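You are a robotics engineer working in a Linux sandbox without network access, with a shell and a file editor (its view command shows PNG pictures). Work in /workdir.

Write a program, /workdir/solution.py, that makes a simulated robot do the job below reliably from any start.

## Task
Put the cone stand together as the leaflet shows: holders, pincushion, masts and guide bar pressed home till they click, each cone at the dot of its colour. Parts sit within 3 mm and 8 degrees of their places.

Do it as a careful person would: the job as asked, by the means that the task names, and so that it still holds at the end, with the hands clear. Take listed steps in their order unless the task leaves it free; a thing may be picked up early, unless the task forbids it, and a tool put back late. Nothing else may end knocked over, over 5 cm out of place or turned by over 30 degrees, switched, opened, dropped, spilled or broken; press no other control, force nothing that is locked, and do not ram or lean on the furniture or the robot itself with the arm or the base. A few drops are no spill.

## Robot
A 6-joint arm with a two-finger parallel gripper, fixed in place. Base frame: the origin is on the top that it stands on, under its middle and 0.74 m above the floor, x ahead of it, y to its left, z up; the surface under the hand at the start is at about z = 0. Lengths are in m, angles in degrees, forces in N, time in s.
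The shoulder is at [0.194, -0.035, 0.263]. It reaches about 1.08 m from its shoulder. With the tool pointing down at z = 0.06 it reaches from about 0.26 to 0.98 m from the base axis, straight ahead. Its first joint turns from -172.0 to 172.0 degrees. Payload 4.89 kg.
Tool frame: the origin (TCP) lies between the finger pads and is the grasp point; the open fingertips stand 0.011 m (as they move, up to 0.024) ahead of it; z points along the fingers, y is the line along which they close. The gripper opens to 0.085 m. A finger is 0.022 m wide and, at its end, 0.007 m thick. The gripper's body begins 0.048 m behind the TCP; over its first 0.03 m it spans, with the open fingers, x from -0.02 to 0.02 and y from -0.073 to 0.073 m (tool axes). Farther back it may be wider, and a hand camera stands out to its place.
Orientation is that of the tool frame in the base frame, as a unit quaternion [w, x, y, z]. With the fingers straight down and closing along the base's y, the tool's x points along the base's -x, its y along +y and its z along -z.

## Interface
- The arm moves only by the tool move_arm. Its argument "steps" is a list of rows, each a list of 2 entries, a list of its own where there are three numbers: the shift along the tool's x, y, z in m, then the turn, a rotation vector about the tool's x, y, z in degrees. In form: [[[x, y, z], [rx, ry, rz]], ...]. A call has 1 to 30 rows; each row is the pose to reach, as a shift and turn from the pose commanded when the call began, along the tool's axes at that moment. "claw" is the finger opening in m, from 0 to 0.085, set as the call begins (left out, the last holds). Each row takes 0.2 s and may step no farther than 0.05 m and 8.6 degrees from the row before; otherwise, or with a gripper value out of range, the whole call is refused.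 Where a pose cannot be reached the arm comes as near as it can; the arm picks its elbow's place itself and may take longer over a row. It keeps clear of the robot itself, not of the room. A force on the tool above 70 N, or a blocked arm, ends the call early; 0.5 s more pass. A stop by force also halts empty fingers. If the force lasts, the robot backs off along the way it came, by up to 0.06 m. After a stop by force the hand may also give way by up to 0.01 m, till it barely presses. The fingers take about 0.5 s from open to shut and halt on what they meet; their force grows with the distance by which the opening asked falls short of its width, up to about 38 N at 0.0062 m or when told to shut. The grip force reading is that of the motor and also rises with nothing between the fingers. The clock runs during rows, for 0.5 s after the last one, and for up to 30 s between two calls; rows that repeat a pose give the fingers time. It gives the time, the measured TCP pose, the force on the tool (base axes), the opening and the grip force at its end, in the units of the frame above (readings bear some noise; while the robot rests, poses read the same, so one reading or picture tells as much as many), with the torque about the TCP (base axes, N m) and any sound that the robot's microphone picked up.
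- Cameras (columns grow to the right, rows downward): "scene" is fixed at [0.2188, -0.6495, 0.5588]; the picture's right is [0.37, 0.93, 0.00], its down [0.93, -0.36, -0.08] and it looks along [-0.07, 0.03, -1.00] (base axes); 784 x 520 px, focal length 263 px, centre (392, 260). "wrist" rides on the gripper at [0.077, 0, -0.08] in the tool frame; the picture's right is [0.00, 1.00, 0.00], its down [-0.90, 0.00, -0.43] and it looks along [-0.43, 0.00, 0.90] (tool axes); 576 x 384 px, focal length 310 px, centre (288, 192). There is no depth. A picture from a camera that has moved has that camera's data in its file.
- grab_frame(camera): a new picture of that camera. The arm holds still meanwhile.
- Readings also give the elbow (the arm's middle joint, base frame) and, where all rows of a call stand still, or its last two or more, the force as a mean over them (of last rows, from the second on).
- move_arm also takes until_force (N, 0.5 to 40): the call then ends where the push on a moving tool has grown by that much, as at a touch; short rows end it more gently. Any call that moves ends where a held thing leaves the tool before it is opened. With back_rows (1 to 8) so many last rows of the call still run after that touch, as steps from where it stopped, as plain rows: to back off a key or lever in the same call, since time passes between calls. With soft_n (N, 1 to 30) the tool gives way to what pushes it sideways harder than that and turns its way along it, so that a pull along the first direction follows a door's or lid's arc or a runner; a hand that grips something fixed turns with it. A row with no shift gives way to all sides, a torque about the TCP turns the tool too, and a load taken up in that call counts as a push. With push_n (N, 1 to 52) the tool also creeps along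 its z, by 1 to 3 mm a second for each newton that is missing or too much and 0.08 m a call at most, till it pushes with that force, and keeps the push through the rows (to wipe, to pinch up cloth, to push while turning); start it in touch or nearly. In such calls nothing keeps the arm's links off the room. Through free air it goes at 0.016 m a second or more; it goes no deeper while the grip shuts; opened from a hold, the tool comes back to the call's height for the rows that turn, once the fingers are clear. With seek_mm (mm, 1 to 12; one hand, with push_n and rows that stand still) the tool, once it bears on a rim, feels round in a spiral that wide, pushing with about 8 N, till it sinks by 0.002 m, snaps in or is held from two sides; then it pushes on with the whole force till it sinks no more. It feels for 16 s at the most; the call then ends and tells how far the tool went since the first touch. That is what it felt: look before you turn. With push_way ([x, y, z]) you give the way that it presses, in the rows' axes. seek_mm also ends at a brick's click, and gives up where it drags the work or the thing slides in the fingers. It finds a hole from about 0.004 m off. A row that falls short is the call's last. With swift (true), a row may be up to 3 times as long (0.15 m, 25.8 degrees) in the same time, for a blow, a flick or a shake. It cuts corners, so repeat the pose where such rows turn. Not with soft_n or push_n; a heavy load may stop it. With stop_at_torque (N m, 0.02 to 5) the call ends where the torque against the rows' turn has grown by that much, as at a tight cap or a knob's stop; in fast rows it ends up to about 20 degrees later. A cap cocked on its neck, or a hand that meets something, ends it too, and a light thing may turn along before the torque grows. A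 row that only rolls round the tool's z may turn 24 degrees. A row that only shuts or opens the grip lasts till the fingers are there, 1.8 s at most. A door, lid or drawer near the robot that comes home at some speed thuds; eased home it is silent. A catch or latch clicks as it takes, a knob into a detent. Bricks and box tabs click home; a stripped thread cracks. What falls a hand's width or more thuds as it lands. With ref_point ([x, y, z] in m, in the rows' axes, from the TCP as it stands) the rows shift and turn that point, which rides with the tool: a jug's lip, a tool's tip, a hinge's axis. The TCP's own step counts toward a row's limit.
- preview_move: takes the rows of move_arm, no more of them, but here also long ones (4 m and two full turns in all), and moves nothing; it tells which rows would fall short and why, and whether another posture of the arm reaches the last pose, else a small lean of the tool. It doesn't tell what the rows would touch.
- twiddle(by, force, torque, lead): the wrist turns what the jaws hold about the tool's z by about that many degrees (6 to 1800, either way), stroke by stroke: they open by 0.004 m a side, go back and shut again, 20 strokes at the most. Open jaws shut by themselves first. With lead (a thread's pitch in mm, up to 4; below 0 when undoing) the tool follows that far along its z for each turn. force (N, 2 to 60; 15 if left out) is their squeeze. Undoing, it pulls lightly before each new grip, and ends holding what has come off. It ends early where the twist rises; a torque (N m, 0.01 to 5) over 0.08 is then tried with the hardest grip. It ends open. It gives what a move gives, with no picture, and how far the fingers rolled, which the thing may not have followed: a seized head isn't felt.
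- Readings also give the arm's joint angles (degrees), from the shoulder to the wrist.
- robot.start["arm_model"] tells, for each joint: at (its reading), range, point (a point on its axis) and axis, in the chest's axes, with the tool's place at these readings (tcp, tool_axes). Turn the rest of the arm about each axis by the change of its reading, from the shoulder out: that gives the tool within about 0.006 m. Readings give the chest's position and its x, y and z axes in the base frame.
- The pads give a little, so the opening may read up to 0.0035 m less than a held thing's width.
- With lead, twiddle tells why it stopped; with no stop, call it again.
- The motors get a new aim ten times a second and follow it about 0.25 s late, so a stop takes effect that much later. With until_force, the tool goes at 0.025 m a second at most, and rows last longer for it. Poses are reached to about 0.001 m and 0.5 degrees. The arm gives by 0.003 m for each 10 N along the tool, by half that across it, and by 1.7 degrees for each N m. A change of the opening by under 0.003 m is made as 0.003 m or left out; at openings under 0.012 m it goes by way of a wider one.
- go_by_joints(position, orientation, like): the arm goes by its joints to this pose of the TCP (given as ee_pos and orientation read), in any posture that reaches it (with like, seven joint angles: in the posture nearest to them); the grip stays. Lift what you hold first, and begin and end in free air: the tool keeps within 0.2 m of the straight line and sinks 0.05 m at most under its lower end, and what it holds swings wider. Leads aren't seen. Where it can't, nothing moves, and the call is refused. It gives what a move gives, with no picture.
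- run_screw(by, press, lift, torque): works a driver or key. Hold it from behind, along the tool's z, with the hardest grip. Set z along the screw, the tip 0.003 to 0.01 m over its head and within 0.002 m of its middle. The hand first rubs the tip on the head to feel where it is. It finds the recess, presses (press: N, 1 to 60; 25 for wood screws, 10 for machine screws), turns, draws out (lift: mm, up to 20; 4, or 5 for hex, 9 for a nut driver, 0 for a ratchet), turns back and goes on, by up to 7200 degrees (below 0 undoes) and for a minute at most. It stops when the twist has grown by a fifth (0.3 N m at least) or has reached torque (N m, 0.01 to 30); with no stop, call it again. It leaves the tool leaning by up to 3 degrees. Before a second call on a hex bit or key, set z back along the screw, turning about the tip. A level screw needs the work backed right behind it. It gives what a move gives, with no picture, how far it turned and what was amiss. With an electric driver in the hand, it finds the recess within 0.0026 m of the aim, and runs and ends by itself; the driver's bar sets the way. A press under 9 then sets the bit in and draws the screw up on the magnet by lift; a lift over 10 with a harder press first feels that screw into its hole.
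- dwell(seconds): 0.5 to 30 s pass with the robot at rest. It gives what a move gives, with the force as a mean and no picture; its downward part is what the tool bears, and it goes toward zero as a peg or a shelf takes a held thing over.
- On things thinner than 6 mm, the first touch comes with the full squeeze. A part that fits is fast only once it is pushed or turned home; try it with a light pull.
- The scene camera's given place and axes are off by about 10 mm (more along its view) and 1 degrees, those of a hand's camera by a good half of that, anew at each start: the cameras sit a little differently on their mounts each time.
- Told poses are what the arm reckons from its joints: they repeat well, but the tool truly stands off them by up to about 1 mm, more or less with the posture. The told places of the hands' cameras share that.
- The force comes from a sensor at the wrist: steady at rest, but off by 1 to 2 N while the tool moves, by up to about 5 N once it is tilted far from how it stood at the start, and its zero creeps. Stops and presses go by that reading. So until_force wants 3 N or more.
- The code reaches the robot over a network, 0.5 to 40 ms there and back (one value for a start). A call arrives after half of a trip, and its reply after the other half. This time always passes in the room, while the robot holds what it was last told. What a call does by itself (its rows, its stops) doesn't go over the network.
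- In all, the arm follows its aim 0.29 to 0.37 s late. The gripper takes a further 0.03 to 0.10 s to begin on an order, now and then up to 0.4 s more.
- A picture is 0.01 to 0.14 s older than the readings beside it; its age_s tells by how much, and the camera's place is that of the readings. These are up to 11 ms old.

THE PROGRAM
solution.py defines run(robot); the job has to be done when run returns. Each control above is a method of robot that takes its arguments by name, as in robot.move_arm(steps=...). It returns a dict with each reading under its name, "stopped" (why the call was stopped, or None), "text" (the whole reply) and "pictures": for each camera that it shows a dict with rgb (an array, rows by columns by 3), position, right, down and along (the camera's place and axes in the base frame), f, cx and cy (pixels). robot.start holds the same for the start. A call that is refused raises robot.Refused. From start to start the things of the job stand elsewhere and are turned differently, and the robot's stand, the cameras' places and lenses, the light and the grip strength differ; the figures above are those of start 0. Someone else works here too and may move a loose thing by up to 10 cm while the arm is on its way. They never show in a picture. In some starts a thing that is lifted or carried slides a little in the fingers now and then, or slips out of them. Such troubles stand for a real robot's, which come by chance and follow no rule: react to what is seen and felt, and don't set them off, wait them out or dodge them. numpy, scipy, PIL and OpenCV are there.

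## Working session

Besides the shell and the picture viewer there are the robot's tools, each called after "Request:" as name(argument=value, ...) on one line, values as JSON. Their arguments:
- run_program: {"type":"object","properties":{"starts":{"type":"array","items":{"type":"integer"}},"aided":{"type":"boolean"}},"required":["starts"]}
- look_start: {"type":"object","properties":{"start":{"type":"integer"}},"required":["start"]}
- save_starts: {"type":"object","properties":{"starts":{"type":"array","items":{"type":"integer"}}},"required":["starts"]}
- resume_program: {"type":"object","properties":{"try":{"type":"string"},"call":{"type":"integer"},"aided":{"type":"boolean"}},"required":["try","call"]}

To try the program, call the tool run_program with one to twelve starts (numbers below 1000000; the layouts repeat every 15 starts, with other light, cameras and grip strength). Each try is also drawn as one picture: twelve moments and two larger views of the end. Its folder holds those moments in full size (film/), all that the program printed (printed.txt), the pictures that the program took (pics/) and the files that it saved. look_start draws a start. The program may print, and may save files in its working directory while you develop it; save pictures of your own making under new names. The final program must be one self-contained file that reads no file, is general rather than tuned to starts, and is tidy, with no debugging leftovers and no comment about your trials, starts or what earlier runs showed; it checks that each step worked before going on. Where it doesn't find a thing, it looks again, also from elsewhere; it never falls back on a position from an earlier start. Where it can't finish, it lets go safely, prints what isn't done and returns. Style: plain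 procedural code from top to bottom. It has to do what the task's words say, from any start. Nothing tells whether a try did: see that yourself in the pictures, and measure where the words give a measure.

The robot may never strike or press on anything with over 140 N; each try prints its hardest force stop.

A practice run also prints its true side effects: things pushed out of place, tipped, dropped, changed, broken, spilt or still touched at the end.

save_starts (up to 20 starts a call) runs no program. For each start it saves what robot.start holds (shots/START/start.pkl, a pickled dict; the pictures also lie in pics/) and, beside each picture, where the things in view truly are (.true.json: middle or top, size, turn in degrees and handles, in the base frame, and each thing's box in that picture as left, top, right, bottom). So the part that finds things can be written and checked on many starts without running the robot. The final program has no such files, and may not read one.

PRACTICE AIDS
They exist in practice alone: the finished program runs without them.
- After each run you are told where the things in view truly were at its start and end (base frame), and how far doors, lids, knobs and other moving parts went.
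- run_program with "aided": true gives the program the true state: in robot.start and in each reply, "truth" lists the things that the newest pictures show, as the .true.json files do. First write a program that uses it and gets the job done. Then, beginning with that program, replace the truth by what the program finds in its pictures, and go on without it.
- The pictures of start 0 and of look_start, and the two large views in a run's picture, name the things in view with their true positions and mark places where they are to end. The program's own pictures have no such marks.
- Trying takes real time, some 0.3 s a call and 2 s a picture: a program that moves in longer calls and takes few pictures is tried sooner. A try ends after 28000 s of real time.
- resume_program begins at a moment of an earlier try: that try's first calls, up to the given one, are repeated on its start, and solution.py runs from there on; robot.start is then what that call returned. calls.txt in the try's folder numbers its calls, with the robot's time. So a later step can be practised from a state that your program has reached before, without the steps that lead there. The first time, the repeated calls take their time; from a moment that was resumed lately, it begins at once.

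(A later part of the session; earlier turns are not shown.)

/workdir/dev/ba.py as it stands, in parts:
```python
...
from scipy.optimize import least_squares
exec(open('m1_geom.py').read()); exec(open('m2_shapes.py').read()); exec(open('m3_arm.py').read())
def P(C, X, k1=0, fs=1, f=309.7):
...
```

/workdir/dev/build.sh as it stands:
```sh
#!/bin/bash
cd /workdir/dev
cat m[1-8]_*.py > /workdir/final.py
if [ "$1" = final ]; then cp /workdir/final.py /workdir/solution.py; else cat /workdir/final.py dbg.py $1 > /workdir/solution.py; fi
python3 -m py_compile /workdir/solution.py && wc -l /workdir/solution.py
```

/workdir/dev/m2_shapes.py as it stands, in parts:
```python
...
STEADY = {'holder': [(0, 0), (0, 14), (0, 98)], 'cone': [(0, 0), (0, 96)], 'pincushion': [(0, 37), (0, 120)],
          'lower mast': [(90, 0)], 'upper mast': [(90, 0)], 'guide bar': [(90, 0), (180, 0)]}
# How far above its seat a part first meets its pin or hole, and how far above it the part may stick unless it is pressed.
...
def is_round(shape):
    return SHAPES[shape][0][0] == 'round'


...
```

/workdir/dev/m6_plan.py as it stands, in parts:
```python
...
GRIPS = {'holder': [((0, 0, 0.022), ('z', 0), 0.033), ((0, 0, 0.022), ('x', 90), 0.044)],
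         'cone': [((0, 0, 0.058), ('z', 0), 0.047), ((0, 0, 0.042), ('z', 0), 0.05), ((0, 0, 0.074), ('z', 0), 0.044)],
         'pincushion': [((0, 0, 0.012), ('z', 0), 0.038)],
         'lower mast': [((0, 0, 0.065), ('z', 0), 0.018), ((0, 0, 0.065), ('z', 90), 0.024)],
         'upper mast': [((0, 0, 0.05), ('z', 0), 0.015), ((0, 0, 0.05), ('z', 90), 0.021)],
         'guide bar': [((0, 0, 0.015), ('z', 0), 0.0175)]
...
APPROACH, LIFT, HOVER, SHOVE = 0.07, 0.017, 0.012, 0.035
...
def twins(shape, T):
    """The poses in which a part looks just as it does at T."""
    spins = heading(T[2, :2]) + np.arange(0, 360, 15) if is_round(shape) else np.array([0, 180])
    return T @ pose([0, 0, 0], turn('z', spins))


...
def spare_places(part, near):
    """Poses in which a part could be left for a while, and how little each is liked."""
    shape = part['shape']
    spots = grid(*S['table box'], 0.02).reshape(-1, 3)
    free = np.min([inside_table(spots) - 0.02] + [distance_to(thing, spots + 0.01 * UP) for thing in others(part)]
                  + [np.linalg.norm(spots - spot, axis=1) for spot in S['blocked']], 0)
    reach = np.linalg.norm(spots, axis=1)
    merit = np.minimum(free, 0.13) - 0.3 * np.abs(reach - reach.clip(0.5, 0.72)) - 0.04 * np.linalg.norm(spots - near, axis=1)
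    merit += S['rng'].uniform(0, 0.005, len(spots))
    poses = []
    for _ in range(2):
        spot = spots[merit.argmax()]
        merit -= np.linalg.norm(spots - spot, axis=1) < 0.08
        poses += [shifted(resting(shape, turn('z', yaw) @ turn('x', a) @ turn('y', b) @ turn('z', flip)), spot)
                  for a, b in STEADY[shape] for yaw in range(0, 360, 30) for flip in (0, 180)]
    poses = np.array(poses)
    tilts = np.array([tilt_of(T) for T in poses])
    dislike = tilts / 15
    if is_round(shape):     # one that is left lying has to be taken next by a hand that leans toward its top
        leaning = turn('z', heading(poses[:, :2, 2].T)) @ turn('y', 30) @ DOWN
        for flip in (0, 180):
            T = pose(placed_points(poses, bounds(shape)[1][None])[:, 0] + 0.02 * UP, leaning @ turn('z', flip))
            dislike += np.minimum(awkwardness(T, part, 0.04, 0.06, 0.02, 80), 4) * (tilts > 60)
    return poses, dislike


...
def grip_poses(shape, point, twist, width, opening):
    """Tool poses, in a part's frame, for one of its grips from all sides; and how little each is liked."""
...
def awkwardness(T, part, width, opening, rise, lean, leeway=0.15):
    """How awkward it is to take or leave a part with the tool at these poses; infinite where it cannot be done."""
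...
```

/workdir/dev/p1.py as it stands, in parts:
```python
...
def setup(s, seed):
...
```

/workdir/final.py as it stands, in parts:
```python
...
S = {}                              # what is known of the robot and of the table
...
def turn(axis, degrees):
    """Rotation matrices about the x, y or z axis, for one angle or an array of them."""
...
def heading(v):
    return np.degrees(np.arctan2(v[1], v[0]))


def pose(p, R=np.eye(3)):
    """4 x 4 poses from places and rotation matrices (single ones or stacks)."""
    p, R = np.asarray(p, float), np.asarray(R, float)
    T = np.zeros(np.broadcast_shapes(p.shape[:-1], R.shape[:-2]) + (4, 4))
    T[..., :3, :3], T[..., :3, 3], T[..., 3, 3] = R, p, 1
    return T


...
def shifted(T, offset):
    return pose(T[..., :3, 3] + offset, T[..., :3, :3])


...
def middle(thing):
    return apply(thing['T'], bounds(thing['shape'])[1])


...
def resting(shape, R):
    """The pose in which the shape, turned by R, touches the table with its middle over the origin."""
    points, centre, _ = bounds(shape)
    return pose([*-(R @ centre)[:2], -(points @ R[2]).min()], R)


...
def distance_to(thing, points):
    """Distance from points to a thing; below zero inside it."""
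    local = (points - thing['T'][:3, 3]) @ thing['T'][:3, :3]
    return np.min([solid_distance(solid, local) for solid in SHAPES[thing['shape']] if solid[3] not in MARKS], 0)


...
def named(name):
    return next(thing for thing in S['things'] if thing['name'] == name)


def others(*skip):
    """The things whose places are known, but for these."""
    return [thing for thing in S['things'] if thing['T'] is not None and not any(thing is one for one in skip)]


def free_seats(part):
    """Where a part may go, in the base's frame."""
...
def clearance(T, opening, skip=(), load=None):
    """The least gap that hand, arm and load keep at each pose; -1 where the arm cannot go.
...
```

```bash
cd /workdir/dev; cut -c1-200 /workdir/runs/019_start7/log.txt; cat /workdir/runs/019_start7/printed.txt | tail -5
```

```text
 210   467  . {'seconds': 0.5} [ 0.4487 -0.2751  0.1092] F [-0.2 -0.4  0.5] w 0.0851
 214   472  study -> holder at [ 0.441 -0.248  0.015] tilt 100 err [-0.5  0.2  0. ] tilt 100.3/99
 214   472  shove [ 0.4003 -0.2588  0.0352] [ 0.4399 -0.2482  0.0352] -165.00000000000003
 215   476  . {'claw': 0.0} [ 0.414  -0.2546  0.1098] F [ 0.1 -0.1  0.7] w 0.0
 218   487  . {'until_force': 4.0} [ 0.4052 -0.2685  0.0358] F [-0.4 -0.8  1.3] w 0.0
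 219   490  . {'until_force': 6.0} [ 0.4317 -0.253   0.0349] F [-0.6  0.   1.2] w 0.0 stopped in row 9: touch
 221   493    . {'claw': 0.085} [ 0.4314 -0.2534  0.1049] F [-0.2 -0.6  0.2] w 0.0848
 225   499  study -> holder at [ 0.464 -0.236  0.015] tilt 100 err [0.  0.1 0.8] tilt 100.1/99
 229   506  study -> holder at [ 0.464 -0.236  0.015] tilt 101 err [-0.2  0.2  1. ] tilt 100.9/99
 229   506  shove [ 0.4276 -0.2567  0.0351] [ 0.4631 -0.2362  0.0351] 120.00000000000001
 230   509  . {'claw': 0.0} [ 0.4613 -0.2408  0.1136] F [-0.3 -0.4  0.5] w 0.0
 232   515  . {'until_force': 4.0} [ 0.4464 -0.2058  0.0354] F [-1.  -0.5  0.8] w 0.0
 233   517  . {'until_force': 6.0} [ 0.4625 -0.233   0.0359] F [-0.3 -0.6  0.1] w 0.0 stopped in row 9: touch
 235   520    . {'claw': 0.085} [ 0.4629 -0.2335  0.105 ] F [ 0.4 -0.6  0.5] w 0.0848
 239   527  study -> holder at [ 0.479 -0.254  0.015] tilt 101 err [-0.4  0.1  1.2] tilt 101.0/99
 243   535  study -> pincushion at [ 0.427 -0.146  0.019] tilt 37 err [ 0.1 -0.2 -0.6] tilt 36.7/37
 243   535  shove [ 0.39   -0.1562  0.0516] [ 0.4296 -0.1455  0.0516] -165.00000000000003
 244   538  . {'claw': 0.0} [ 0.4322 -0.1422  0.1185] F [-0.1 -0.2  0.6] w 0.0
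 246   546  . {'until_force': 4.0} [ 0.3902 -0.1566  0.0518] F [-0.2 -0.6  0.6] w 0.0
 247   548  . {'until_force': 6.0} [ 0.4057 -0.1515  0.0512] F [ 0.3 -0.2  0.2] w 0.0 stopped in row 6: touch
 248   548  . {'until_force': 8.0} [ 0.4076 -0.1514  0.0515] F [-0.3 -0.1  0.4] w 0.0 stopped in row 2: touch
 250   552    . {'claw': 0.085} [ 0.4074 -0.1502  0.1214] F [-0.1 -0.7  0.2] w 0.0848
 254   560  study -> pincushion at [ 0.431 -0.146  0.02 ] tilt 34 err [0.2 0.1 0.6] tilt 34.3/36
```

```bash
cd /workdir/dev; ./build.sh; cat p4.py; (python3 -u p4.py 1 2 12 > /tmp/p4a.txt 2>&1 &) ; FALL=1 timeout 500 python3 -u p4.py 11 2>&1 | tail -30 | cut -c1-200
```

```text
1751 /workdir/solution.py
import sys; A=sys.argv[1:]; sys.argv=sys.argv[:1]
exec(open('p1.py').read().split("if __name__")[0])
_fw=free_way
def free_way(end):
    t0=time.time(); w=_fw(end)
    if not w or time.time()-t0>2:
        ends=np.array([S['at'],end]); print('   way',bool(w),'%.1fs'%(time.time()-t0),ends[:,:3,3].tolist() and ends[:,:3,3].round(3).tolist(),joints(ends).round().tolist(),clearance(ends,S['width'],[S['held']],load_points()),excess(ends,S['width']),flush=True)
        if not w: raise SystemExit
    return w
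_bg=best_grip
def best_grip(part,*a):
    t0=time.time(); g=_bg(part,*a)
    if time.time()-t0>3 or not g: print('   grip',part['name'],bool(g),a[-1],'%.1fs'%(time.time()-t0),flush=True)
    return g
for s in map(int,A):
    R = setup(s, s); t0 = time.time(); print('start', s,flush=True)
    import os
    if os.environ.get('FALL'):
        for n,(a,b) in (('lower mast',(90,0)),('upper mast',(0,90) if s%2 else (90,0)),('guide bar',(90,0))):
            p=named(n); p['seen']=middle(p); spot=spare_places(p,middle(p))[0][-1,:3,3]*[1,1,0]
            p['T']=shifted(resting(n,turn('z',37*s+len(n)*50)@turn('x',a)@turn('y',b)),spot)
        for t in S['things']:
            if t['shape'] in ('holder','cone','pincushion'): t['seat']=pose(free_seats(t)[0]); t['T']=named('base')['T']@t['seat']
    try: assemble()
    except SystemExit: pass
    print('   left', [p['name'] for p in loose_parts()], 'calls', R.calls, 'rows', R.rows, 'worst %.0f'%(1000*R.worst), R.where, '%.0f s' % (time.time() - t0),flush=True)
   grip upper mast False 0 0.4s
   grip upper mast False 0 0.4s
   grip upper mast False 0 0.3s
   grip upper mast False 0.05 0.4s
   grip upper mast False 0.05 0.4s
   grip upper mast False 0.05 0.3s
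   grip upper mast False 0.15 0.4s
   grip upper mast False 0.15 0.4s
   grip upper mast False 0.15 0.3s
Trying again: the upper mast could not be gripped where it was.
   grip upper mast False 0 0.4s
   grip upper mast False 0 0.3s
   grip upper mast False 0 0.3s
   grip upper mast False 0.05 0.3s
   grip upper mast False 0.05 0.4s
   grip upper mast False 0.05 0.4s
   grip upper mast False 0.15 0.4s
   grip upper mast False 0.15 0.4s
   grip upper mast False 0.15 0.3s
Trying again: the upper mast could not be gripped where it was.
Traceback (most recent call last):
  File "/workdir/dev/p4.py", line 24, in <module>
    try: assemble()
         ~~~~~~~~^^
  File "<string>", line 82, in assemble
  File "<string>", line 30, in advance
  File "<string>", line 49, in <lambda>
  File "<string>", line 85, in middle
  File "<string>", line 77, in apply
TypeError: 'NoneType' object is not subscriptable
```

```bash
cd /workdir/dev; cat /tmp/p4a.txt | cut -c1-200; cat > /tmp/d6.py <<'E'
import sys; sys.argv=sys.argv[:1]
exec(open('p1.py').read().split("if __name__")[0])
s=11; R=setup(s,s)
for n,(a,b) in (('lower mast',(90,0)),('upper mast',(0,90) if s%2 else (90,0)),('guide bar',(90,0))):
    p=named(n); p['seen']=middle(p); spot=spare_places(p,middle(p))[0][-1,:3,3]*[1,1,0]
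    p['T']=shifted(resting(n,turn('z',37*s+len(n)*50)@turn('x',a)@turn('y',b)),spot); print(n,spot,heading(p['T'][:3,2]),heading(p['T'][:3,0]))
for t in S['things']:
    if t['shape'] in ('holder','cone','pincushion','lower mast'): t['seat']=pose(free_seats(t)[0]); t['T']=named('base')['T']@t['seat']
part=named('upper mast'); same=twins('upper mast',part['T'])
for point,twist,width in GRIPS['upper mast']:
    G,c=grip_poses('upper mast',point,twist,width,width+0.016)
    a=awkwardness(same[:,None]@G,part,width,width+0.016,LIFT,80,0.15)
    print(len(G),np.isfinite(a).sum(), clearance(same[:,None]@G,width+0.016,[part]).max())
print([(t['name'],round(float(distance_to(t,middle(part))),3)) for t in others(part)])
E
python3 /tmp/d6.py
```

```text
start 1
   grip holder False 0 0.6s
   holder      t110 pick 28 roll 28 gap  5.0 ex 0 at [-2.  0. 23.] op 8 -> 12 gap 16.1 ex 0 tilt 98
   grip holder False 0 3.0s
   grip holder True 0 4.5s
   holder      t 98 pick 18 roll  0 gap 11.8 ex 0 at [-5.  0. 21.] op 8 -> 66 gap 7.1 ex 0 tilt 14
   holder      t 14 pick  4 roll  0 gap 29.5 ex 0 at [-2.  0. 12.] op 8 -> 10 gap 20.5 ex 0 tilt 0
   grip holder False 0 3.8s
   grip holder True 0 5.5s
   holder      t 98 pick 23 roll 14 gap  9.1 ex 0 at [-5.  0. 21.] op 8 -> 66 gap 7.1 ex 0 tilt 14
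   holder      t 14 pick  4 roll  0 gap 29.5 ex 0 at [-2.  0. 12.] op 8 -> 10 gap 20.5 ex 0 tilt 0
   grip holder False 0 1.7s
   holder      t 99 pick 19 roll  0 gap 12.4 ex 0 at [-5.  0. 21.] op 8 -> 66 gap 7.1 ex 0 tilt 14Traceback (most recent call last):
  File "/tmp/d6.py", line 2, in <module>
    exec(open('p1.py').read().split("if __name__")[0])
    ~~~~^^^^^^^^^^^^^^^^^^^^^^^^^^^^^^^^^^^^^^^^^^^^^^
  File "<string>", line 1, in <module>
ModuleNotFoundError: No module named 'vz'
```

```bash
cd /workdir/dev; PYTHONPATH=. python3 /tmp/d6.py
```

```text
Traceback (most recent call last):
  File "/tmp/d6.py", line 2, in <module>
    exec(open('p1.py').read().split("if __name__")[0])
    ~~~~^^^^^^^^^^^^^^^^^^^^^^^^^^^^^^^^^^^^^^^^^^^^^^
  File "<string>", line 1, in <module>
  File "/workdir/dev/vz.py", line 1, in <module>
    import numpy as np, cv2, pickle, json
ModuleNotFoundError: No module named 'cv2'
```

```bash
cd /workdir/dev; cp /tmp/d6.py d6.py; python3 d6.py
```

```text
lower mast [0.598 0.401 0.   ] 96.99999999999994 -173.00000000000009
upper mast [0.614 0.255 0.   ] -173.00000000000009 -173.00000000000009
guide bar [0.72 0.01 0.  ] 46.99999999999999 137.0
224 18 0.026032690156494422
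210 0 -0.12013374194523235
[('robot stand', 0.481), ('leaflet', 0.218), ('base', 0.112), ('board', 0.329), ('board', 0.078), ('red cone', 0.222), ('yellow cone', 0.192), ('green cone', 0.182), ('blue cone', 0.193), ('pincushion', 0.139), ('lower mast', 0.132), ('holder', 0.231), ('holder', 0.201), ('holder', 0.19), ('holder', 0.202), ('guide bar', 0.172)]
```

```bash
cd /workdir/dev; python3 - <<'E'
def sub(f,a,b):
    s=open(f).read(); assert s.count(a)==1,(f,a,s.count(a)); open(f,'w').write(s.replace(a,b))
sub('m2_shapes.py',"""'lower mast': [(90, 0)], 'upper mast': [(90, 0)], 'guide bar': [(90, 0), (180, 0)]}""","""'lower mast': [(90, 0), (0, 90)], 'upper mast': [(90, 0), (0, 90)], 'guide bar': [(90, 0), (180, 0)]}""")
sub('m6_plan.py',"""    if is_round(shape):     # one""","""    if shape != 'guide bar':     # one""")
E
./build.sh; cat /tmp/p4a.txt | grep -v "   grip.*True" | cut -c1-200 | tail -50; FALL=1 timeout 550 python3 -u p4.py 11 1 3 2>&1 | tail -40 | cut -c1-200
```

```text
1751 /workdir/solution.py
start 1
   grip holder False 0 0.6s
   holder      t110 pick 28 roll 28 gap  5.0 ex 0 at [-2.  0. 23.] op 8 -> 12 gap 16.1 ex 0 tilt 98
   grip holder False 0 3.0s
   holder      t 98 pick 18 roll  0 gap 11.8 ex 0 at [-5.  0. 21.] op 8 -> 66 gap 7.1 ex 0 tilt 14
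   holder      t 14 pick  4 roll  0 gap 29.5 ex 0 at [-2.  0. 12.] op 8 -> 10 gap 20.5 ex 0 tilt 0
   grip holder False 0 3.8s
   holder      t 98 pick 23 roll 14 gap  9.1 ex 0 at [-5.  0. 21.] op 8 -> 66 gap 7.1 ex 0 tilt 14
   holder      t 14 pick  4 roll  0 gap 29.5 ex 0 at [-2.  0. 12.] op 8 -> 10 gap 20.5 ex 0 tilt 0
   grip holder False 0 1.7s
   holder      t 99 pick 19 roll  0 gap 12.4 ex 0 at [-5.  0. 21.] op 8 -> 66 gap 7.1 ex 0 tilt 14
   holder      t 14 pick  4 roll  0 gap 29.5 ex 0 at [-2.  0. 12.] op 8 -> 10 gap 20.5 ex 0 tilt 0
   grip holder False 0 1.8s
   holder      t 99 pick 29 roll  0 gap  9.7 ex 0 at [-5.  0. 20.] op 8 -> 56 gap 21.1 ex 0 tilt 14
   holder      t 14 pick  4 roll  0 gap 29.5 ex 0 at [-2.  0. 12.] op 8 -> 10 gap 20.5 ex 0 tilt 0
   left [] calls 193 rows 1744 worst 0  46 s
start 2
   grip holder False 0 0.6s
   holder      t 99 pick 29 roll  0 gap  9.7 ex 0 at [-5.  0. 20.] op 8 -> 56 gap 21.1 ex 0 tilt 14
   holder      t 14 pick 14 roll  0 gap 26.2 ex 0 at [ 0.  0. 12.] op 8 ->  0 gap 20.5 ex 0 tilt 0
   grip holder False 0 2.1s
   holder      t 99 pick 19 roll  0 gap 12.4 ex 0 at [-5.  0. 21.] op 8 -> 66 gap 7.1 ex 0 tilt 14
   holder      t 14 pick  4 roll  0 gap 38.5 ex 0 at [-1.  0. 17.] op 8 -> 10 gap 20.5 ex 0 tilt 0
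start 11
   lower mast  t 90 pick  0 roll  0 gap  7.0 ex 0 at [-0. -5. 65.] op 8 -> 90 gap 23.2 ex 0 tilt 0
   grip upper mast False 0 0.4s
   upper mast  t 90 pick 20 roll  0 gap 12.5 ex 0 at [-0.  0. 50.] op 8 -> 20 gap 6.3 ex 0 tilt 90
   upper mast  t 90 pick 30 roll  0 gap 12.6 ex 0 at [ 1.  0. 51.] op 8 -> 60 gap 42.8 ex 0 tilt 0
   guide bar   t 90 pick  0 roll  0 gap  6.5 ex 0 at [69. -5. 15.] op 8 -> 90 gap 47.5 ex 0 tilt 0
   left [] calls 46 rows 415 worst 68 (1, [0.51, -0.1, 0.35], [-29.0, -5.0, 109.0, 104.0, 90.0, -29.0]) 6 s
start 1
   lower mast  t 90 pick 30 roll  0 gap 13.9 ex 0 at [ 0.  3. 67.] op 8 -> 60 gap 52.3 ex 0 tilt 0
   upper mast  t 90 pick  0 roll  0 gap 10.0 ex 0 at [-5.  0. 50.] op 8 -> 90 gap 32.0 ex 0 tilt 0
   guide bar   t 90 pick 10 roll  0 gap 12.7 ex 0 at [-69.  -0.  15.] op 8 -> 90 gap 44.7 ex 0 tilt 0
   left [] calls 38 rows 333 worst 20 (38, [0.61, 0.18, 0.21], [-11.0, 57.0, 61.0, 28.0, 53.0, -90.0]) 5 s
start 3
   lower mast  t 90 pick 20 roll  0 gap 13.3 ex 0 at [ 0.  1. 66.] op 8 -> 70 gap 41.3 ex 0 tilt 0
   upper mast  t 90 pick 30 roll  0 gap 12.6 ex 0 at [ 1.  0. 51.] op 8 -> 60 gap 42.8 ex 0 tilt 0
   guide bar   t 90 pick  0 roll  0 gap  5.8 ex 0 at [69.  5. 15.] op 8 -> 90 gap 47.5 ex 0 tilt 0
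   left [] calls 39 rows 374 worst 147 (1, [-0.08, -0.77, 0.33], [-110.0, 41.0, 50.0, 91.0, 90.0, -110.0]) 5 s
```

Request:
run_program(starts=[22,27,16,26,15,17,18,19,21,25,28,29], aided=true)

```text
start 22: the program ran to its end; ended at 921 s after 422 calls; force stops 0; side effects: none; picture: runs/020_start22/film.png
truly, at the start (base frame, m): cone stand base middle [0.338, -0.508, 0.042], turned 29.0 degrees; red overlock cone middle [0.16, -0.717, 0.058], turned -180.0 degrees; yellow overlock cone middle [0.266, -0.846, 0.058], turned -95.0 degrees; green overlock cone middle [0.183, -0.864, 0.058], turned 157.0 degrees; blue overlock cone middle [0.235, -0.717, 0.058], turned -180.0 degrees; cone holder middle [0.354, -0.75, 0.024], turned 158.0 degrees; cone holder middle [0.391, -0.677, 0.024], turned -42.0 degrees; cone holder middle [0.349, -0.888, 0.019], turned -27.0 degrees; cone holder middle [0.298, -0.699, 0.031], turned -180.0 degrees; green lower mast middle [0.277, -0.231, 0.055], turned -164.0 degrees; white upper mast middle [0.245, -0.115, 0.048], turned -164.0 degrees; thread guide bar middle [0.189, -0.193, 0.024], turned 106.0 degrees; pink pincushion middle [0.427, -0.146, 0.02], turned 30.0 degrees; cone stand leaflet middle [-0.012, -0.499, 0.133], turned 88.0 degrees; cone board middle [0.26, -0.765, 0.005], turned 90.0 degrees
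truly, at the end (base frame, m): cone stand base middle [0.338, -0.508, 0.042], turned 29.0 degrees; red overlock cone middle [0.259, -0.578, 0.071], turned 180.0 degrees; yellow overlock cone middle [0.318, -0.545, 0.071], turned -73.0 degrees; green overlock cone middle [0.379, -0.511, 0.071], turned 167.0 degrees; blue overlock cone middle [0.44, -0.478, 0.071], turned -143.0 degrees; cone holder middle [0.379, -0.511, 0.044], turned -120.0 degrees; cone holder middle [0.319, -0.544, 0.044], turned -65.0 degrees; green lower mast middle [0.315, -0.466, 0.074], turned -152.0 degrees; white upper mast middle [0.315, -0.466, 0.152], turned -151.0 degrees; thread guide bar middle [0.315, -0.466, 0.198], turned 29.0 degrees; pink pincushion middle [0.404, -0.421, 0.044], turned -21.0 degrees; cone board middle [0.26, -0.765, 0.005], turned 90.0 degrees; cone stand leaflet middle [-0.012, -0.499, 0.133], turned 88.0 degrees; mast board middle [0.276, -0.169, 0.01], turned 105.0 degrees
Trying again: the holder slipped out of the fingers.
The cone stand is put together.
calls 422 robot time 920.7 cpu 102

start 27: the program ran to its end; ended at 1284 s after 569 calls; force stops 0; side effects: none; picture: runs/020_start27/film.png
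truly, at the start (base frame, m): cone stand base middle [0.276, -0.473, 0.042], turned 85.0 degrees; red overlock cone middle [0.158, -0.686, 0.058], turned 81.0 degrees; yellow overlock cone middle [0.235, -0.813, 0.058], turned -180.0 degrees; green overlock cone middle [0.162, -0.832, 0.058], turned -65.0 degrees; blue overlock cone middle [0.235, -0.696, 0.058], turned -168.0 degrees; cone holder middle [0.36, -0.831, 0.031], turned -180.0 degrees; cone holder middle [0.372, -0.675, 0.024], turned 92.0 degrees; cone holder middle [0.3, -0.857, 0.024], turned 31.0 degrees; cone holder middle [0.314, -0.752, 0.024], turned 62.0 degrees; green lower mast middle [0.232, -0.225, 0.055], turned -180.0 degrees; white upper mast middle [0.231, -0.105, 0.048], turned -180.0 degrees; thread guide bar middle [0.157, -0.165, 0.024], turned 90.0 degrees; pink pincushion middle [0.425, -0.176, 0.021], turned 93.0 degrees; cone stand leaflet middle [-0.015, -0.48, 0.133], turned 90.0 degrees; mast board middle [0.247, -0.165, 0.01], turned 90.0 degrees
truly, at the end (base frame, m): cone stand base middle [0.227, -0.449, 0.042], turned 82.0 degrees; red overlock cone middle [0.235, -0.555, 0.071], turned 85.0 degrees; yellow overlock cone middle [0.245, -0.486, 0.071], turned -169.0 degrees; green overlock cone middle [0.254, -0.418, 0.071], turned -89.0 degrees; blue overlock cone middle [0.263, -0.349, 0.071], turned -166.0 degrees; green lower mast middle [0.18, -0.442, 0.074], turned 83.0 degrees; white upper mast middle [0.18, -0.442, 0.152], turned -98.0 degrees; thread guide bar middle [0.18, -0.442, 0.198], turned 82.0 degrees; pink pincushion middle [0.197, -0.344, 0.044], turned 44.0 degrees; mast board middle [0.247, -0.165, 0.01], turned 90.0 degrees; cone stand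 leaflet middle [-0.015, -0.48, 0.133], turned 90.0 degrees
Trying again: the marks on the base were not made out.
Trying again: a dot on the base was not seen.
Trying again: something is in the way where the holder was to be left.
Trying again: the holder slipped out of the fingers.
Trying again: the holder slipped out of the fingers.
Trying again: the holder slipped out of the fingers.
The cone stand is put together.
calls 569 robot time 1283.9 cpu 128

start 16: the program ran to its end; ended at 985 s after 443 calls; force stops 0; side effects: none; picture: runs/020_start16/film.png
truly, at the start (base frame, m): cone stand base middle [0.469, 0.228, 0.042], turned -128.0 degrees; red overlock cone middle [0.233, 0.39, 0.058], turned 90.0 degrees; yellow overlock cone middle [0.152, 0.312, 0.058], turned -16.0 degrees; green overlock cone middle [0.137, 0.39, 0.058], turned 90.0 degrees; blue overlock cone middle [0.265, 0.303, 0.058], turned -81.0 degrees; cone holder middle [0.056, 0.202, 0.018], turned -141.0 degrees; cone holder middle [0.281, 0.205, 0.024], turned 120.0 degrees; cone holder middle [0.013, 0.268, 0.015], turned 29.0 degrees; cone holder middle [0.174, 0.233, 0.024], turned 141.0 degrees; green lower mast middle [0.717, 0.319, 0.055], turned 95.0 degrees; white upper mast middle [0.837, 0.33, 0.048], turned 95.0 degrees; thread guide bar middle [0.77, 0.399, 0.024], turned 5.0 degrees; pink pincushion middle [0.736, 0.119, 0.021], turned -136.0 degrees
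truly, at the end (base frame, m): cone stand base middle [0.47, 0.228, 0.042], turned -128.0 degrees; red overlock cone middle [0.516, 0.323, 0.071], turned 58.0 degrees; yellow overlock cone middle [0.474, 0.268, 0.071], turned -49.0 degrees; green overlock cone middle [0.432, 0.214, 0.071], turned 15.0 degrees; blue overlock cone middle [0.389, 0.159, 0.071], turned -97.0 degrees; green lower mast middle [0.508, 0.198, 0.074], turned 53.0 degrees; white upper mast middle [0.508, 0.198, 0.152], turned 52.0 degrees; thread guide bar middle [0.508, 0.198, 0.198], turned 52.0 degrees; pink pincushion middle [0.443, 0.122, 0.044], turned -152.0 degrees; cone stand leaflet middle [0.407, 0.555, 0.133], turned -4.0 degrees; cone board middle [0.185, 0.29, 0.005], turned 0.0 degrees; mast board middle [0.778, 0.31, 0.01], turned 5.0 degrees
The cone stand is put together.
calls 443 robot time 985.1 cpu 107

start 26: the program ran to its end; ended at 856 s after 392 calls; force stops 0; side effects: none; picture: runs/020_start26/film.png
truly, at the start (base frame, m): cone stand base middle [0.427, 0.245, 0.042], turned -77.0 degrees; red overlock cone middle [0.233, 0.39, 0.058], turned 90.0 degrees; yellow overlock cone middle [0.137, 0.315, 0.058], turned 90.0 degrees; green overlock cone middle [0.133, 0.406, 0.058], turned -108.0 degrees; blue overlock cone middle [0.233, 0.315, 0.058], turned 90.0 degrees; cone holder middle [0.119, 0.19, 0.031], turned 90.0 degrees; cone holder middle [0.283, 0.173, 0.024], turned -57.0 degrees; cone holder middle [0.119, 0.252, 0.031], turned 90.0 degrees; cone holder middle [0.22, 0.242, 0.024], turned -1.0 degrees; green lower mast middle [0.733, 0.313, 0.055], turned 96.0 degrees; white upper mast middle [0.852, 0.325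, 0.048], turned 96.0 degrees; thread guide bar middle [0.785, 0.394, 0.024], turned 6.0 degrees; pink pincushion middle [0.789, 0.113, 0.021], turned 91.0 degrees; cone stand leaflet middle [0.45, 0.567, 0.133], turned 1.0 degrees; cone board middle [0.185, 0.29, 0.005], turned 0.0 degrees
truly, at the end (base frame, m): cone stand base middle [0.427, 0.245, 0.042], turned -77.0 degrees; red overlock cone middle [0.382, 0.34, 0.071], turned 68.0 degrees; yellow overlock cone middle [0.398, 0.273, 0.071], turned 55.0 degrees; green overlock cone middle [0.413, 0.206, 0.071], turned -153.0 degrees; blue overlock cone middle [0.43, 0.139, 0.071], turned 54.0 degrees; green lower mast middle [0.474, 0.256, 0.074], turned 103.0 degrees; white upper mast middle [0.474, 0.256, 0.152], turned 103.0 degrees; thread guide bar middle [0.474, 0.256, 0.198], turned -77.0 degrees; pink pincushion middle [0.493, 0.158, 0.044], turned 98.0 degrees; cone board middle [0.185, 0.29, 0.005], turned 0.0 degrees; cone stand leaflet middle [0.45, 0.567, 0.133], turned 1.0 degrees
Trying again: the holder slipped out of the fingers.
The cone stand is put together.
calls 392 robot time 855.8 cpu 101

start 15: the program ran to its end; ended at 1208 s after 535 calls; force stops 2, the hardest at 262 N; side effects: pressed on project table with the arm or base; picture: runs/020_start15/film.png
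truly, at the start (base frame, m): cone stand base middle [0.222, -0.48, 0.042], turned -69.0 degrees; red overlock cone middle [0.161, -0.738, 0.058], turned 78.0 degrees; yellow overlock cone middle [0.202, -0.822, 0.058], turned 157.0 degrees; green overlock cone middle [0.049, -0.848, 0.022], turned 93.0 degrees; blue overlock cone middle [0.235, -0.717, 0.058], turned 180.0 degrees; cone holder middle [0.36, -0.831, 0.031], turned -180.0 degrees; cone holder middle [0.36, -0.699, 0.031], turned 180.0 degrees; cone holder middle [0.3, -0.857, 0.024], turned 61.0 degrees; cone holder middle [0.31, -0.746, 0.024], turned 80.0 degrees; green lower mast middle [0.247, -0.201, 0.055], turned 163.0 degrees; white upper mast middle [0.283, -0.087, 0.048], turned 163.0 degrees; thread guide bar middle [0.194, -0.122, 0.024], turned 73.0 degrees; pink pincushion middle [0.361, -0.174, 0.03], turned 163.0 degrees; mast board middle [0.28, -0.149, 0.01], turned 73.0 degrees; cone stand leaflet middle [-0.024, -0.456, 0.133], turned 90.0 degrees
truly, at the end (base frame, m): cone stand base middle [0.222, -0.48, 0.042], turned -69.0 degrees; red overlock cone middle [0.164, -0.391, 0.071], turned 84.0 degrees; yellow overlock cone middle [0.189, -0.456, 0.071], turned 165.0 degrees; green overlock cone middle [0.213, -0.521, 0.071], turned -64.0 degrees; blue overlock cone middle [0.237, -0.585, 0.071], turned -169.0 degrees; cone holder middle [0.238, -0.585, 0.044], turned 176.0 degrees; cone holder middle [0.213, -0.52, 0.044], turned 168.0 degrees; cone holder middle [0.189, -0.456, 0.045], turned -145.0 degrees; green lower mast middle [0.267, -0.463, 0.074], turned -70.0 degrees; white upper mast middle [0.267, -0.463, 0.152], turned -70.0 degrees; thread guide bar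 middle [0.267, -0.463, 0.198], turned 110.0 degrees; pink pincushion middle [0.298, -0.558, 0.044], turned 146.0 degrees; cone stand leaflet middle [-0.024, -0.456, 0.133], turned 90.0 degrees; cone board middle [0.26, -0.765, 0.005], turned 90.0 degrees; mast board middle [0.28, -0.149, 0.01], turned 73.0 degrees
Trying again: the arm was stopped: stopped in row 3: the force on the tool passed its limit at 95 N (the readings are from after the stop); the commanded pose is now the measured one.
Trying again: the holder could not be gripped where it was.
Trying again: the fingers missed the guide bar.
Trying again: the fingers missed the guide bar.
Trying again: the fingers missed the guide bar.
The cone stand is put together.
calls 535 robot time 1208.3 cpu 151

start 17: the program ran to its end; ended at 772 s after 347 calls; force stops 0; side effects: none; picture: runs/020_start17/film.png
truly, at the start (base frame, m): cone stand base middle [0.313, -0.48, 0.042], turned -40.0 degrees; red overlock cone middle [0.16, -0.717, 0.058], turned 180.0 degrees; yellow overlock cone middle [0.235, -0.813, 0.058], turned 180.0 degrees; green overlock cone middle [0.16, -0.813, 0.058], turned 180.0 degrees; blue overlock cone middle [0.233, -0.693, 0.058], turned -93.0 degrees; cone holder middle [0.358, -0.818, 0.024], turned 54.0 degrees; cone holder middle [0.354, -0.75, 0.024], turned 134.0 degrees; cone holder middle [0.298, -0.831, 0.031], turned 180.0 degrees; cone holder middle [0.298, -0.699, 0.031], turned 180.0 degrees; green lower mast middle [0.23, -0.257, 0.055], turned 175.0 degrees; white upper mast middle [0.24, -0.138, 0.048], turned 175.0 degrees; thread guide bar middle [0.16, -0.191, 0.024], turned 85.0 degrees; pink pincushion middle [0.436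, -0.211, 0.021], turned -105.0 degrees; mast board middle [0.25, -0.199, 0.01], turned 85.0 degrees
truly, at the end (base frame, m): cone stand base middle [0.312, -0.48, 0.042], turned -40.0 degrees; red overlock cone middle [0.219, -0.43, 0.071], turned -176.0 degrees; yellow overlock cone middle [0.272, -0.475, 0.071], turned 179.0 degrees; green overlock cone middle [0.325, -0.518, 0.071], turned -129.0 degrees; blue overlock cone middle [0.378, -0.562, 0.071], turned -80.0 degrees; cone holder middle [0.272, -0.475, 0.044], turned -135.0 degrees; cone holder middle [0.325, -0.519, 0.044], turned -168.0 degrees; cone holder middle [0.378, -0.563, 0.044], turned -166.0 degrees; green lower mast middle [0.343, -0.443, 0.074], turned 140.0 degrees; white upper mast middle [0.343, -0.443, 0.152], turned 140.0 degrees; thread guide bar middle [0.343, -0.443, 0.198], turned 140.0 degrees; pink pincushion middle [0.418, -0.51, 0.044], turned -116.0 degrees; cone board middle [0.26, -0.765, 0.005], turned 90.0 degrees; cone stand leaflet middle [-0.015, -0.48, 0.133], turned 90.0 degrees; mast board middle [0.25, -0.199, 0.01], turned 85.0 degrees
The cone stand is put together.
calls 347 robot time 772.4 cpu 90

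start 18: the program ran to its end; ended at 869 s after 393 calls; force stops 0; side effects: none; picture: runs/020_start18/film.png
truly, at the start (base frame, m): cone stand base middle [0.334, -0.473, 0.042], turned 142.0 degrees; red overlock cone middle [0.16, -0.717, 0.058], turned 180.0 degrees; yellow overlock cone middle [0.198, -0.94, 0.022], turned -2.0 degrees; green overlock cone middle [0.145, -0.793, 0.058], turned -31.0 degrees; blue overlock cone middle [0.235, -0.717, 0.058], turned 180.0 degrees; cone holder middle [0.36, -0.831, 0.031], turned 180.0 degrees; cone holder middle [0.36, -0.699, 0.031], turned 180.0 degrees; cone holder middle [0.298, -0.831, 0.031], turned 180.0 degrees; cone holder middle [0.316, -0.757, 0.024], turned -97.0 degrees; green lower mast middle [0.239, -0.23, 0.055], turned 179.0 degrees; white upper mast middle [0.241, -0.111, 0.048], turned 179.0 degrees; thread guide bar middle [0.165, -0.169, 0.024], turned 89.0 degrees; pink pincushion middle [0.427, -0.203, 0.021], turned 130.0 degrees; cone stand leaflet middle [-0.016, -0.514, 0.133], turned 89.0 degrees; mast board middle [0.255, -0.171, 0.01], turned 89.0 degrees
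truly, at the end (base frame, m): cone stand base middle [0.334, -0.473, 0.042], turned 142.0 degrees; red overlock cone middle [0.429, -0.519, 0.071], turned -140.0 degrees; yellow overlock cone middle [0.375, -0.477, 0.071], turned 162.0 degrees; green overlock cone middle [0.32, -0.435, 0.071], turned -19.0 degrees; blue overlock cone middle [0.265, -0.393, 0.071], turned -162.0 degrees; green lower mast middle [0.305, -0.511, 0.074], turned 143.0 degrees; white upper mast middle [0.305, -0.511, 0.152], turned 143.0 degrees; thread guide bar middle [0.305, -0.511, 0.198], turned 142.0 degrees; pink pincushion middle [0.228, -0.447, 0.044], turned 90.0 degrees
The cone stand is put together.
calls 393 robot time 869.3 cpu 96

start 19: the program ran to its end; ended at 935 s after 413 calls; force stops 0; side effects: none; picture: runs/020_start19/film.png
truly, at the start (base frame, m): cone stand base middle [0.334, -0.475, 0.042], turned 10.0 degrees; red overlock cone middle [0.16, -0.717, 0.058], turned 180.0 degrees; yellow overlock cone middle [0.235, -0.813, 0.058], turned 180.0 degrees; green overlock cone middle [0.131, -0.828, 0.058], turned -61.0 degrees; blue overlock cone middle [0.229, -0.692, 0.058], turned 82.0 degrees; cone holder middle [0.352, -0.854, 0.024], turned -99.0 degrees; cone holder middle [0.349, -0.772, 0.024], turned 24.0 degrees; cone holder middle [0.298, -0.831, 0.031], turned 180.0 degrees; cone holder middle [0.298, -0.699, 0.031], turned -180.0 degrees; green lower mast middle [0.229, -0.241, 0.055], turned 176.0 degrees; white upper mast middle [0.237, -0.121, 0.048], turned 176.0 degrees; thread guide bar middle [0.158, -0.176, 0.024], turned 86.0 degrees; pink pincushion middle [0.431, -0.165, 0.021], turned -79.0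 degrees; mast board middle [0.248, -0.182, 0.01], turned 86.0 degrees
truly, at the end (base frame, m): cone stand base middle [0.334, -0.475, 0.042], turned 10.0 degrees; red overlock cone middle [0.236, -0.516, 0.071], turned -168.0 degrees; yellow overlock cone middle [0.304, -0.503, 0.071], turned 158.0 degrees; green overlock cone middle [0.372, -0.491, 0.071], turned -26.0 degrees; blue overlock cone middle [0.44, -0.478, 0.071], turned 122.0 degrees; cone holder middle [0.304, -0.503, 0.044], turned -138.0 degrees; cone holder middle [0.372, -0.491, 0.044], turned -160.0 degrees; green lower mast middle [0.326, -0.428, 0.074], turned -170.0 degrees; white upper mast middle [0.326, -0.428, 0.152], turned -170.0 degrees; thread guide bar middle [0.326, -0.428, 0.198], turned 10.0 degrees; pink pincushion middle [0.425, -0.414, 0.044], turned -60.0 degrees; cone stand leaflet middle [-0.012, -0.522, 0.133], turned 89.0 degrees; cone board middle [0.26, -0.765, 0.005], turned 90.0 degrees; mast board middle [0.248, -0.182, 0.01], turned 86.0 degrees
Trying again: the fingers missed the pincushion.
The cone stand is put together.
calls 413 robot time 935.4 cpu 95

start 21: the program ran to its end; ended at 934 s after 426 calls; force stops 0; side effects: none; picture: runs/020_start21/film.png
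truly, at the start (base frame, m): cone stand base middle [0.301, -0.475, 0.042], turned -148.0 degrees; red overlock cone middle [0.16, -0.717, 0.058], turned 180.0 degrees; yellow overlock cone middle [0.235, -0.813, 0.058], turned 180.0 degrees; green overlock cone middle [0.091, -0.918, 0.022], turned -12.0 degrees; blue overlock cone middle [0.235, -0.717, 0.058], turned 180.0 degrees; cone holder middle [0.355, -0.864, 0.024], turned 164.0 degrees; cone holder middle [0.351, -0.731, 0.024], turned 157.0 degrees; cone holder middle [0.298, -0.831, 0.031], turned 180.0 degrees; cone holder middle [0.298, -0.699, 0.031], turned 180.0 degrees; green lower mast middle [0.252, -0.25, 0.055], turned 176.0 degrees; white upper mast middle [0.26, -0.13, 0.048], turned 176.0 degrees; thread guide bar middle [0.182, -0.185, 0.024], turned 86.0 degrees; pink pincushion middle [0.497, -0.223, 0.02], turned 73.0 degrees; mast board middle [0.271, -0.191, 0.01], turned 86.0 degrees; cone board middle [0.26, -0.765, 0.005], turned 90.0 degrees
truly, at the end (base frame, m): cone stand base middle [0.301, -0.475, 0.042], turned -148.0 degrees; red overlock cone middle [0.378, -0.402, 0.071], turned -150.0 degrees; yellow overlock cone middle [0.319, -0.439, 0.071], turned -142.0 degrees; green overlock cone middle [0.26, -0.475, 0.071], turned 57.0 degrees; blue overlock cone middle [0.202, -0.511, 0.071], turned -177.0 degrees; green lower mast middle [0.327, -0.516, 0.074], turned -148.0 degrees; white upper mast middle [0.327, -0.516, 0.152], turned -148.0 degrees; thread guide bar middle [0.327, -0.516, 0.198], turned 32.0 degrees; pink pincushion middle [0.24, -0.565, 0.044], turned -83.0 degrees; mast board middle [0.271, -0.191, 0.01], turned 86.0 degrees
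The cone stand is put together.
calls 426 robot time 934.5 cpu 108

start 25: the program ran to its end; ended at 700 s after 315 calls; force stops 0; side effects: none; picture: runs/020_start25/film.png
truly, at the start (base frame, m): cone stand base middle [0.303, -0.422, 0.042], turned -6.0 degrees; red overlock cone middle [0.16, -0.717, 0.058], turned 180.0 degrees; yellow overlock cone middle [0.235, -0.813, 0.058], turned 180.0 degrees; green overlock cone middle [0.077, -0.923, 0.021], turned -66.0 degrees; blue overlock cone middle [0.235, -0.717, 0.058], turned 180.0 degrees; cone holder middle [0.36, -0.831, 0.031], turned 180.0 degrees; cone holder middle [0.36, -0.699, 0.031], turned 180.0 degrees; cone holder middle [0.293, -0.888, 0.019], turned -82.0 degrees; cone holder middle [0.298, -0.699, 0.031], turned 180.0 degrees; green lower mast middle [0.245, -0.255, 0.055], turned 180.0 degrees; white upper mast middle [0.245, -0.135, 0.048], turned 180.0 degrees; thread guide bar middle [0.17, -0.195, 0.024], turned 90.0 degrees; pink pincushion middle [0.345, -0.195, 0.03], turned 180.0 degrees; cone stand leaflet middle [-0.015, -0.48, 0.133], turned 90.0 degrees; vinyl record middle [-0.113, -1.14, 0.168], turned 180.0 degrees; vinyl record middle [-0.058, -1.14, 0.168], turned 180.0 degrees
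truly, at the end (base frame, m): cone stand base middle [0.303, -0.422, 0.042], turned -6.0 degrees; red overlock cone middle [0.16, -0.717, 0.058], turned 180.0 degrees; yellow overlock cone middle [0.235, -0.813, 0.058], turned 180.0 degrees; green overlock cone middle [0.077, -0.923, 0.021], turned -66.0 degrees; blue overlock cone middle [0.235, -0.717, 0.058], turned 180.0 degrees; cone holder middle [0.404, -0.455, 0.044], turned -172.0 degrees; cone holder middle [0.335, -0.448, 0.044], turned -170.0 degrees; cone holder middle [0.266, -0.44, 0.044], turned 178.0 degrees; green lower mast middle [0.245, -0.255, 0.055], turned 180.0 degrees; white upper mast middle [0.245, -0.135, 0.048], turned 180.0 degrees; thread guide bar middle [0.17, -0.195, 0.024], turned 90.0 degrees; pink pincushion middle [0.345, -0.195, 0.03], turned 180.0 degrees; cone stand leaflet middle [-0.015, -0.48, 0.133], turned 90.0 degrees; cone board middle [0.26, -0.765, 0.005], turned 90.0 degrees
Trying again: the holder is not where it was.
Trying again: the holder cannot be found.
Trying again: the holder cannot be found.
Trying again: there is no way to get at the holder.
Not done: red cone, yellow cone, green cone, blue cone, pincushion, lower mast, upper mast, holder, guide bar.
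calls 315 robot time 699.7 cpu 72

start 28: the program ran to its end; ended at 2689 s after 987 calls; force stops 0; side effects: none; picture: runs/020_start28/film.png
truly, at the start (base frame, m): cone stand base middle [0.34, -0.44, 0.042], turned 170.0 degrees; red overlock cone middle [0.16, -0.717, 0.058], turned 180.0 degrees; yellow overlock cone middle [0.224, -0.947, 0.022], turned -153.0 degrees; green overlock cone middle [0.145, -0.835, 0.058], turned 140.0 degrees; blue overlock cone middle [0.235, -0.717, 0.058], turned 180.0 degrees; cone holder middle [0.36, -0.831, 0.031], turned 180.0 degrees; cone holder middle [0.361, -0.668, 0.024], turned -150.0 degrees; cone holder middle [0.282, -0.959, 0.015], turned 69.0 degrees; cone holder middle [0.325, -0.753, 0.024], turned -4.0 degrees; green lower mast middle [0.245, -0.254, 0.055], turned 180.0 degrees; white upper mast middle [0.245, -0.134, 0.048], turned 180.0 degrees; thread guide bar middle [0.17, -0.194, 0.024], turned 90.0 degrees; pink pincushion middle [0.432, -0.223, 0.021], turned -145.0 degrees; cone board middle [0.26, -0.765, 0.005], turned 90.0 degrees
truly, at the end (base frame, m): cone stand base middle [0.34, -0.44, 0.042], turned 170.0 degrees; red overlock cone middle [0.16, -0.717, 0.058], turned 180.0 degrees; yellow overlock cone middle [0.224, -0.947, 0.022], turned -153.0 degrees; green overlock cone middle [0.145, -0.835, 0.058], turned 140.0 degrees; blue overlock cone middle [0.235, -0.717, 0.058], turned 180.0 degrees; cone holder middle [0.137, -0.57, 0.022], turned 158.0 degrees; cone holder middle [0.081, -0.471, 0.022], turned -96.0 degrees; thread guide bar middle [0.17, -0.194, 0.024], turned 90.0 degrees; cone stand leaflet middle [-0.065, -0.489, 0.133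], turned 83.0 degrees; mast board middle [0.26, -0.194, 0.01], turned 90.0 degrees; cone board middle [0.26, -0.765, 0.005], turned 90.0 degrees
Trying again: the holder could not be gripped where it was.
Trying again: the holder is not where it was.
Trying again: the holder could not be gripped where it was.
Trying again: the holder could not be gripped where it was.
Trying again: the holder could not be gripped where it was.
Trying again: the holder could not be gripped where it was.
Trying again: the holder is not where it was.
Trying again: the holder is not where it was.
Trying again: the holder could not be gripped where it was.
Trying again: the holder could not be gripped where it was.
Trying again: the holder could not be gripped where it was.
Trying again: the holder could not be gripped where it was.
Trying again: the holder could not be gripped where it was.
Trying again: the holder could not be gripped where it was.
Trying again: the holder could not be gripped where it was.
Trying again: the holder could not be gripped where it was.
Trying again: the holder is not where it was.
Trying again: the holder could not be gripped where it was.
Trying again: the holder slipped out of the fingers.
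Trying again: the holder could not be gripped where it was.
Trying again: the holder slipped out of the fingers.
Trying again: the holder is not where it was.
Not done: red cone, yellow cone, green cone, blue cone, pincushion, lower mast, upper mast, holder, holder, holder, holder, guide bar.
calls 987 robot time 2689.2 cpu 662

start 29: the program ran to its end; ended at 1532 s after 648 calls; force stops 0; side effects: none; picture: runs/020_start29/film.png
truly, at the start (base frame, m): cone stand base middle [0.312, -0.474, 0.042], turned 175.0 degrees; red overlock cone middle [0.16, -0.717, 0.058], turned -180.0 degrees; yellow overlock cone middle [0.235, -0.813, 0.058], turned -180.0 degrees; green overlock cone middle [0.062, -0.814, 0.022], turned -90.0 degrees; blue overlock cone middle [0.164, -0.596, 0.022], turned -164.0 degrees; cone holder middle [0.36, -0.831, 0.031], turned -180.0 degrees; cone holder middle [0.369, -0.674, 0.024], turned -146.0 degrees; cone holder middle [0.31, -0.823, 0.024], turned -1.0 degrees; cone holder middle [0.274, -0.739, 0.024], turned -154.0 degrees; green lower mast middle [0.257, -0.226, 0.055], turned -177.0 degrees; white upper mast middle [0.251, -0.106, 0.048], turned -177.0 degrees; thread guide bar middle [0.179, -0.17, 0.024], turned 93.0 degrees; pink pincushion middle [0.47, -0.145, 0.021], turned 114.0 degrees; cone stand leaflet middle [-0.013, -0.502, 0.133], turned 92.0 degrees; cone board middle [0.26, -0.765, 0.005], turned 90.0 degrees
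truly, at the end (base frame, m): cone stand base middle [0.311, -0.472, 0.042], turned 175.0 degrees; red overlock cone middle [0.416, -0.46, 0.071], turned 176.0 degrees; yellow overlock cone middle [0.347, -0.453, 0.071], turned 158.0 degrees; green overlock cone middle [0.278, -0.447, 0.071], turned 164.0 degrees; blue overlock cone middle [0.21, -0.44, 0.071], turned 108.0 degrees; cone holder middle [0.347, -0.453, 0.044], turned -144.0 degrees; cone holder middle [0.416, -0.459, 0.044], turned -138.0 degrees; cone holder middle [0.279, -0.447, 0.044], turned 153.0 degrees; green lower mast middle [0.307, -0.519, 0.074], turned 175.0 degrees; white upper mast middle [0.307, -0.519, 0.152], turned 175.0 degrees; thread guide bar middle [0.307, -0.519, 0.198], turned -4.0 degrees; pink pincushion middle [0.207, -0.506, 0.044], turned 156.0 degrees; cone stand leaflet middle [-0.013, -0.502, 0.133], turned 92.0 degrees; cone board middle [0.26, -0.765, 0.005], turned 90.0 degrees; mast board middle [0.269, -0.165, 0.01], turned 93.0 degrees
Trying again: the holder is not where it was.
The cone stand is put together.
calls 648 robot time 1531.7 cpu 212
```

```bash
cd /workdir/dev; grep -B12 -A14 "arm was stopped" /workdir/runs/020_start15/log.txt | cut -c1-210; grep "limit" /workdir/runs/020_start15/log.txt | cut -c1-210
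```

```text
 151   362      . {'claw': 0.049} [ 0.4479 -0.509   0.1168] F [-0.4 -0.2 -0.8] w 0.0491
 154   372      . {'until_force': 6.0} [ 0.4472 -0.5159  0.0305] F [ 0.1 -0.8 -0.1] w 0.0491
 155   374      . {'claw': 0.0} [ 0.4472 -0.5158  0.0306] F [ 0.4 -0.4  0.3] w 0.0328
 156   375    put_down holder
 158   380      check_grip shift [ 0.1 -0.1  0.2] turn [0.2 2.1 0.2] support 0.59 at [ 0.47  -0.531  0.066] tilt 12 err [ 0.  -0.9 -0.2] tilt 11.9/12
 160   384      . {'until_force': 4.0} [ 0.4778 -0.5158  0.0326] F [-2.   0.8  0. ] w 0.0328 stopped in row 10: touch
 161   385      . {'claw': 0.0488} [ 0.4778 -0.5158  0.0325] F [-2.   1.1 -0.5] w 0.0491
 162   387    put_down -> at [ 0.47  -0.53   0.025] tilt 14
 162   387  advance ==== holder (failures 0)
 163   390      . {'claw': 0.085} [ 0.5237 -0.5138  0.024 ] F [ 49.6 -50.2 -25.9] w 0.0796 stopped in row 1: the force on the tool passed its limit at 262 N (the readings are from after the stop)
 164   392      . {} [ 0.5134 -0.636   0.0487] F [  0.9  -2.7 -12.6] w 0.0724 stopped in row 3: the force on the tool passed its limit at 95 N (the readings are from after the stop)
 165   393      . {} [ 0.5192 -0.6412  0.0489] F [-4.4  4.  18.3] w 0.072 stopped in row 3: the arm was blocked (forearm on something outside)
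 165   393      TROUBLE in study the arm was stopped: stopped in row 3: the force on the tool passed its limit at 95 N (the readings are from after the stop); the commanded pose is now the measured one
 165   393  recover 
 165   393  advance ==== holder (failures 1)
 166   395      . {'claw': 0.085} [ 0.5192 -0.6443  0.052 ] F [ 2.8 -1.6  6.9] w 0.0851
 171   408      survey (array([ 0.4697, -0.5298,  0.0248]), 0.16, 4)
 177   418      base_stayed -> True at [ 0.222 -0.481  0.042] tilt 0 err [-0.5 -0.8 -0.1] tilt 0.0/0 yaw -0.6 xy [ 221.5314 -480.8438]
 177   418      survey (array([ 0.4697, -0.5298,  0.0248]), 0.3, 4)
 186   437      base_stayed -> True at [ 0.222 -0.481  0.042] tilt 0 err [-0.4 -0.9 -0.1] tilt 0.0/0 yaw -0.5 xy [ 221.6107 -480.9233]
 186   437      survey (None, 1.3, 10)
 209   487      base_stayed -> True at [ 0.222 -0.481  0.042] tilt 0 err [-0.4 -0.9 -0.1] tilt 0.0/0 yaw -0.5 xy [ 221.6107 -480.9233]
 215   503    study -> holder at [ 0.092 -0.31   0.014] tilt 99 err [-0.3 -0.7 -1. ] tilt 98.8/99
 215   503    take holder tool tilt 17 at [-2.  0. 22.] open 0.060 gap 9.9 excess 0 q [-95.  26. 155. 186. 106. 101.]
 216   508      . {'claw': 0.06} [ 0.1144 -0.2973  0.1135] F [-1.2  0.4 -0.3] w 0.0605
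 219   514      . {'until_force': 6.0} [ 0.0973 -0.3083  0.0326] F [-1.2  0.6 -0.1] w 0.0605
 220   515      . {'claw': 0.0} [ 0.0974 -0.3082  0.0328] F [-1.4  0.6 -0.8] w 0.0445
 163   390      . {'claw': 0.085} [ 0.5237 -0.5138  0.024 ] F [ 49.6 -50.2 -25.9] w 0.0796 stopped in row 1: the force on the tool passed its limit at 262 N (the readings are from after the stop)
 164   392      . {} [ 0.5134 -0.636   0.0487] F [  0.9  -2.7 -12.6] w 0.0724 stopped in row 3: the force on the tool passed its limit at 95 N (the readings are from after the stop)
 165   393      TROUBLE in study the arm was stopped: stopped in row 3: the force on the tool passed its limit at 95 N (the readings are from after the stop); the commanded pose is now the measured one
```

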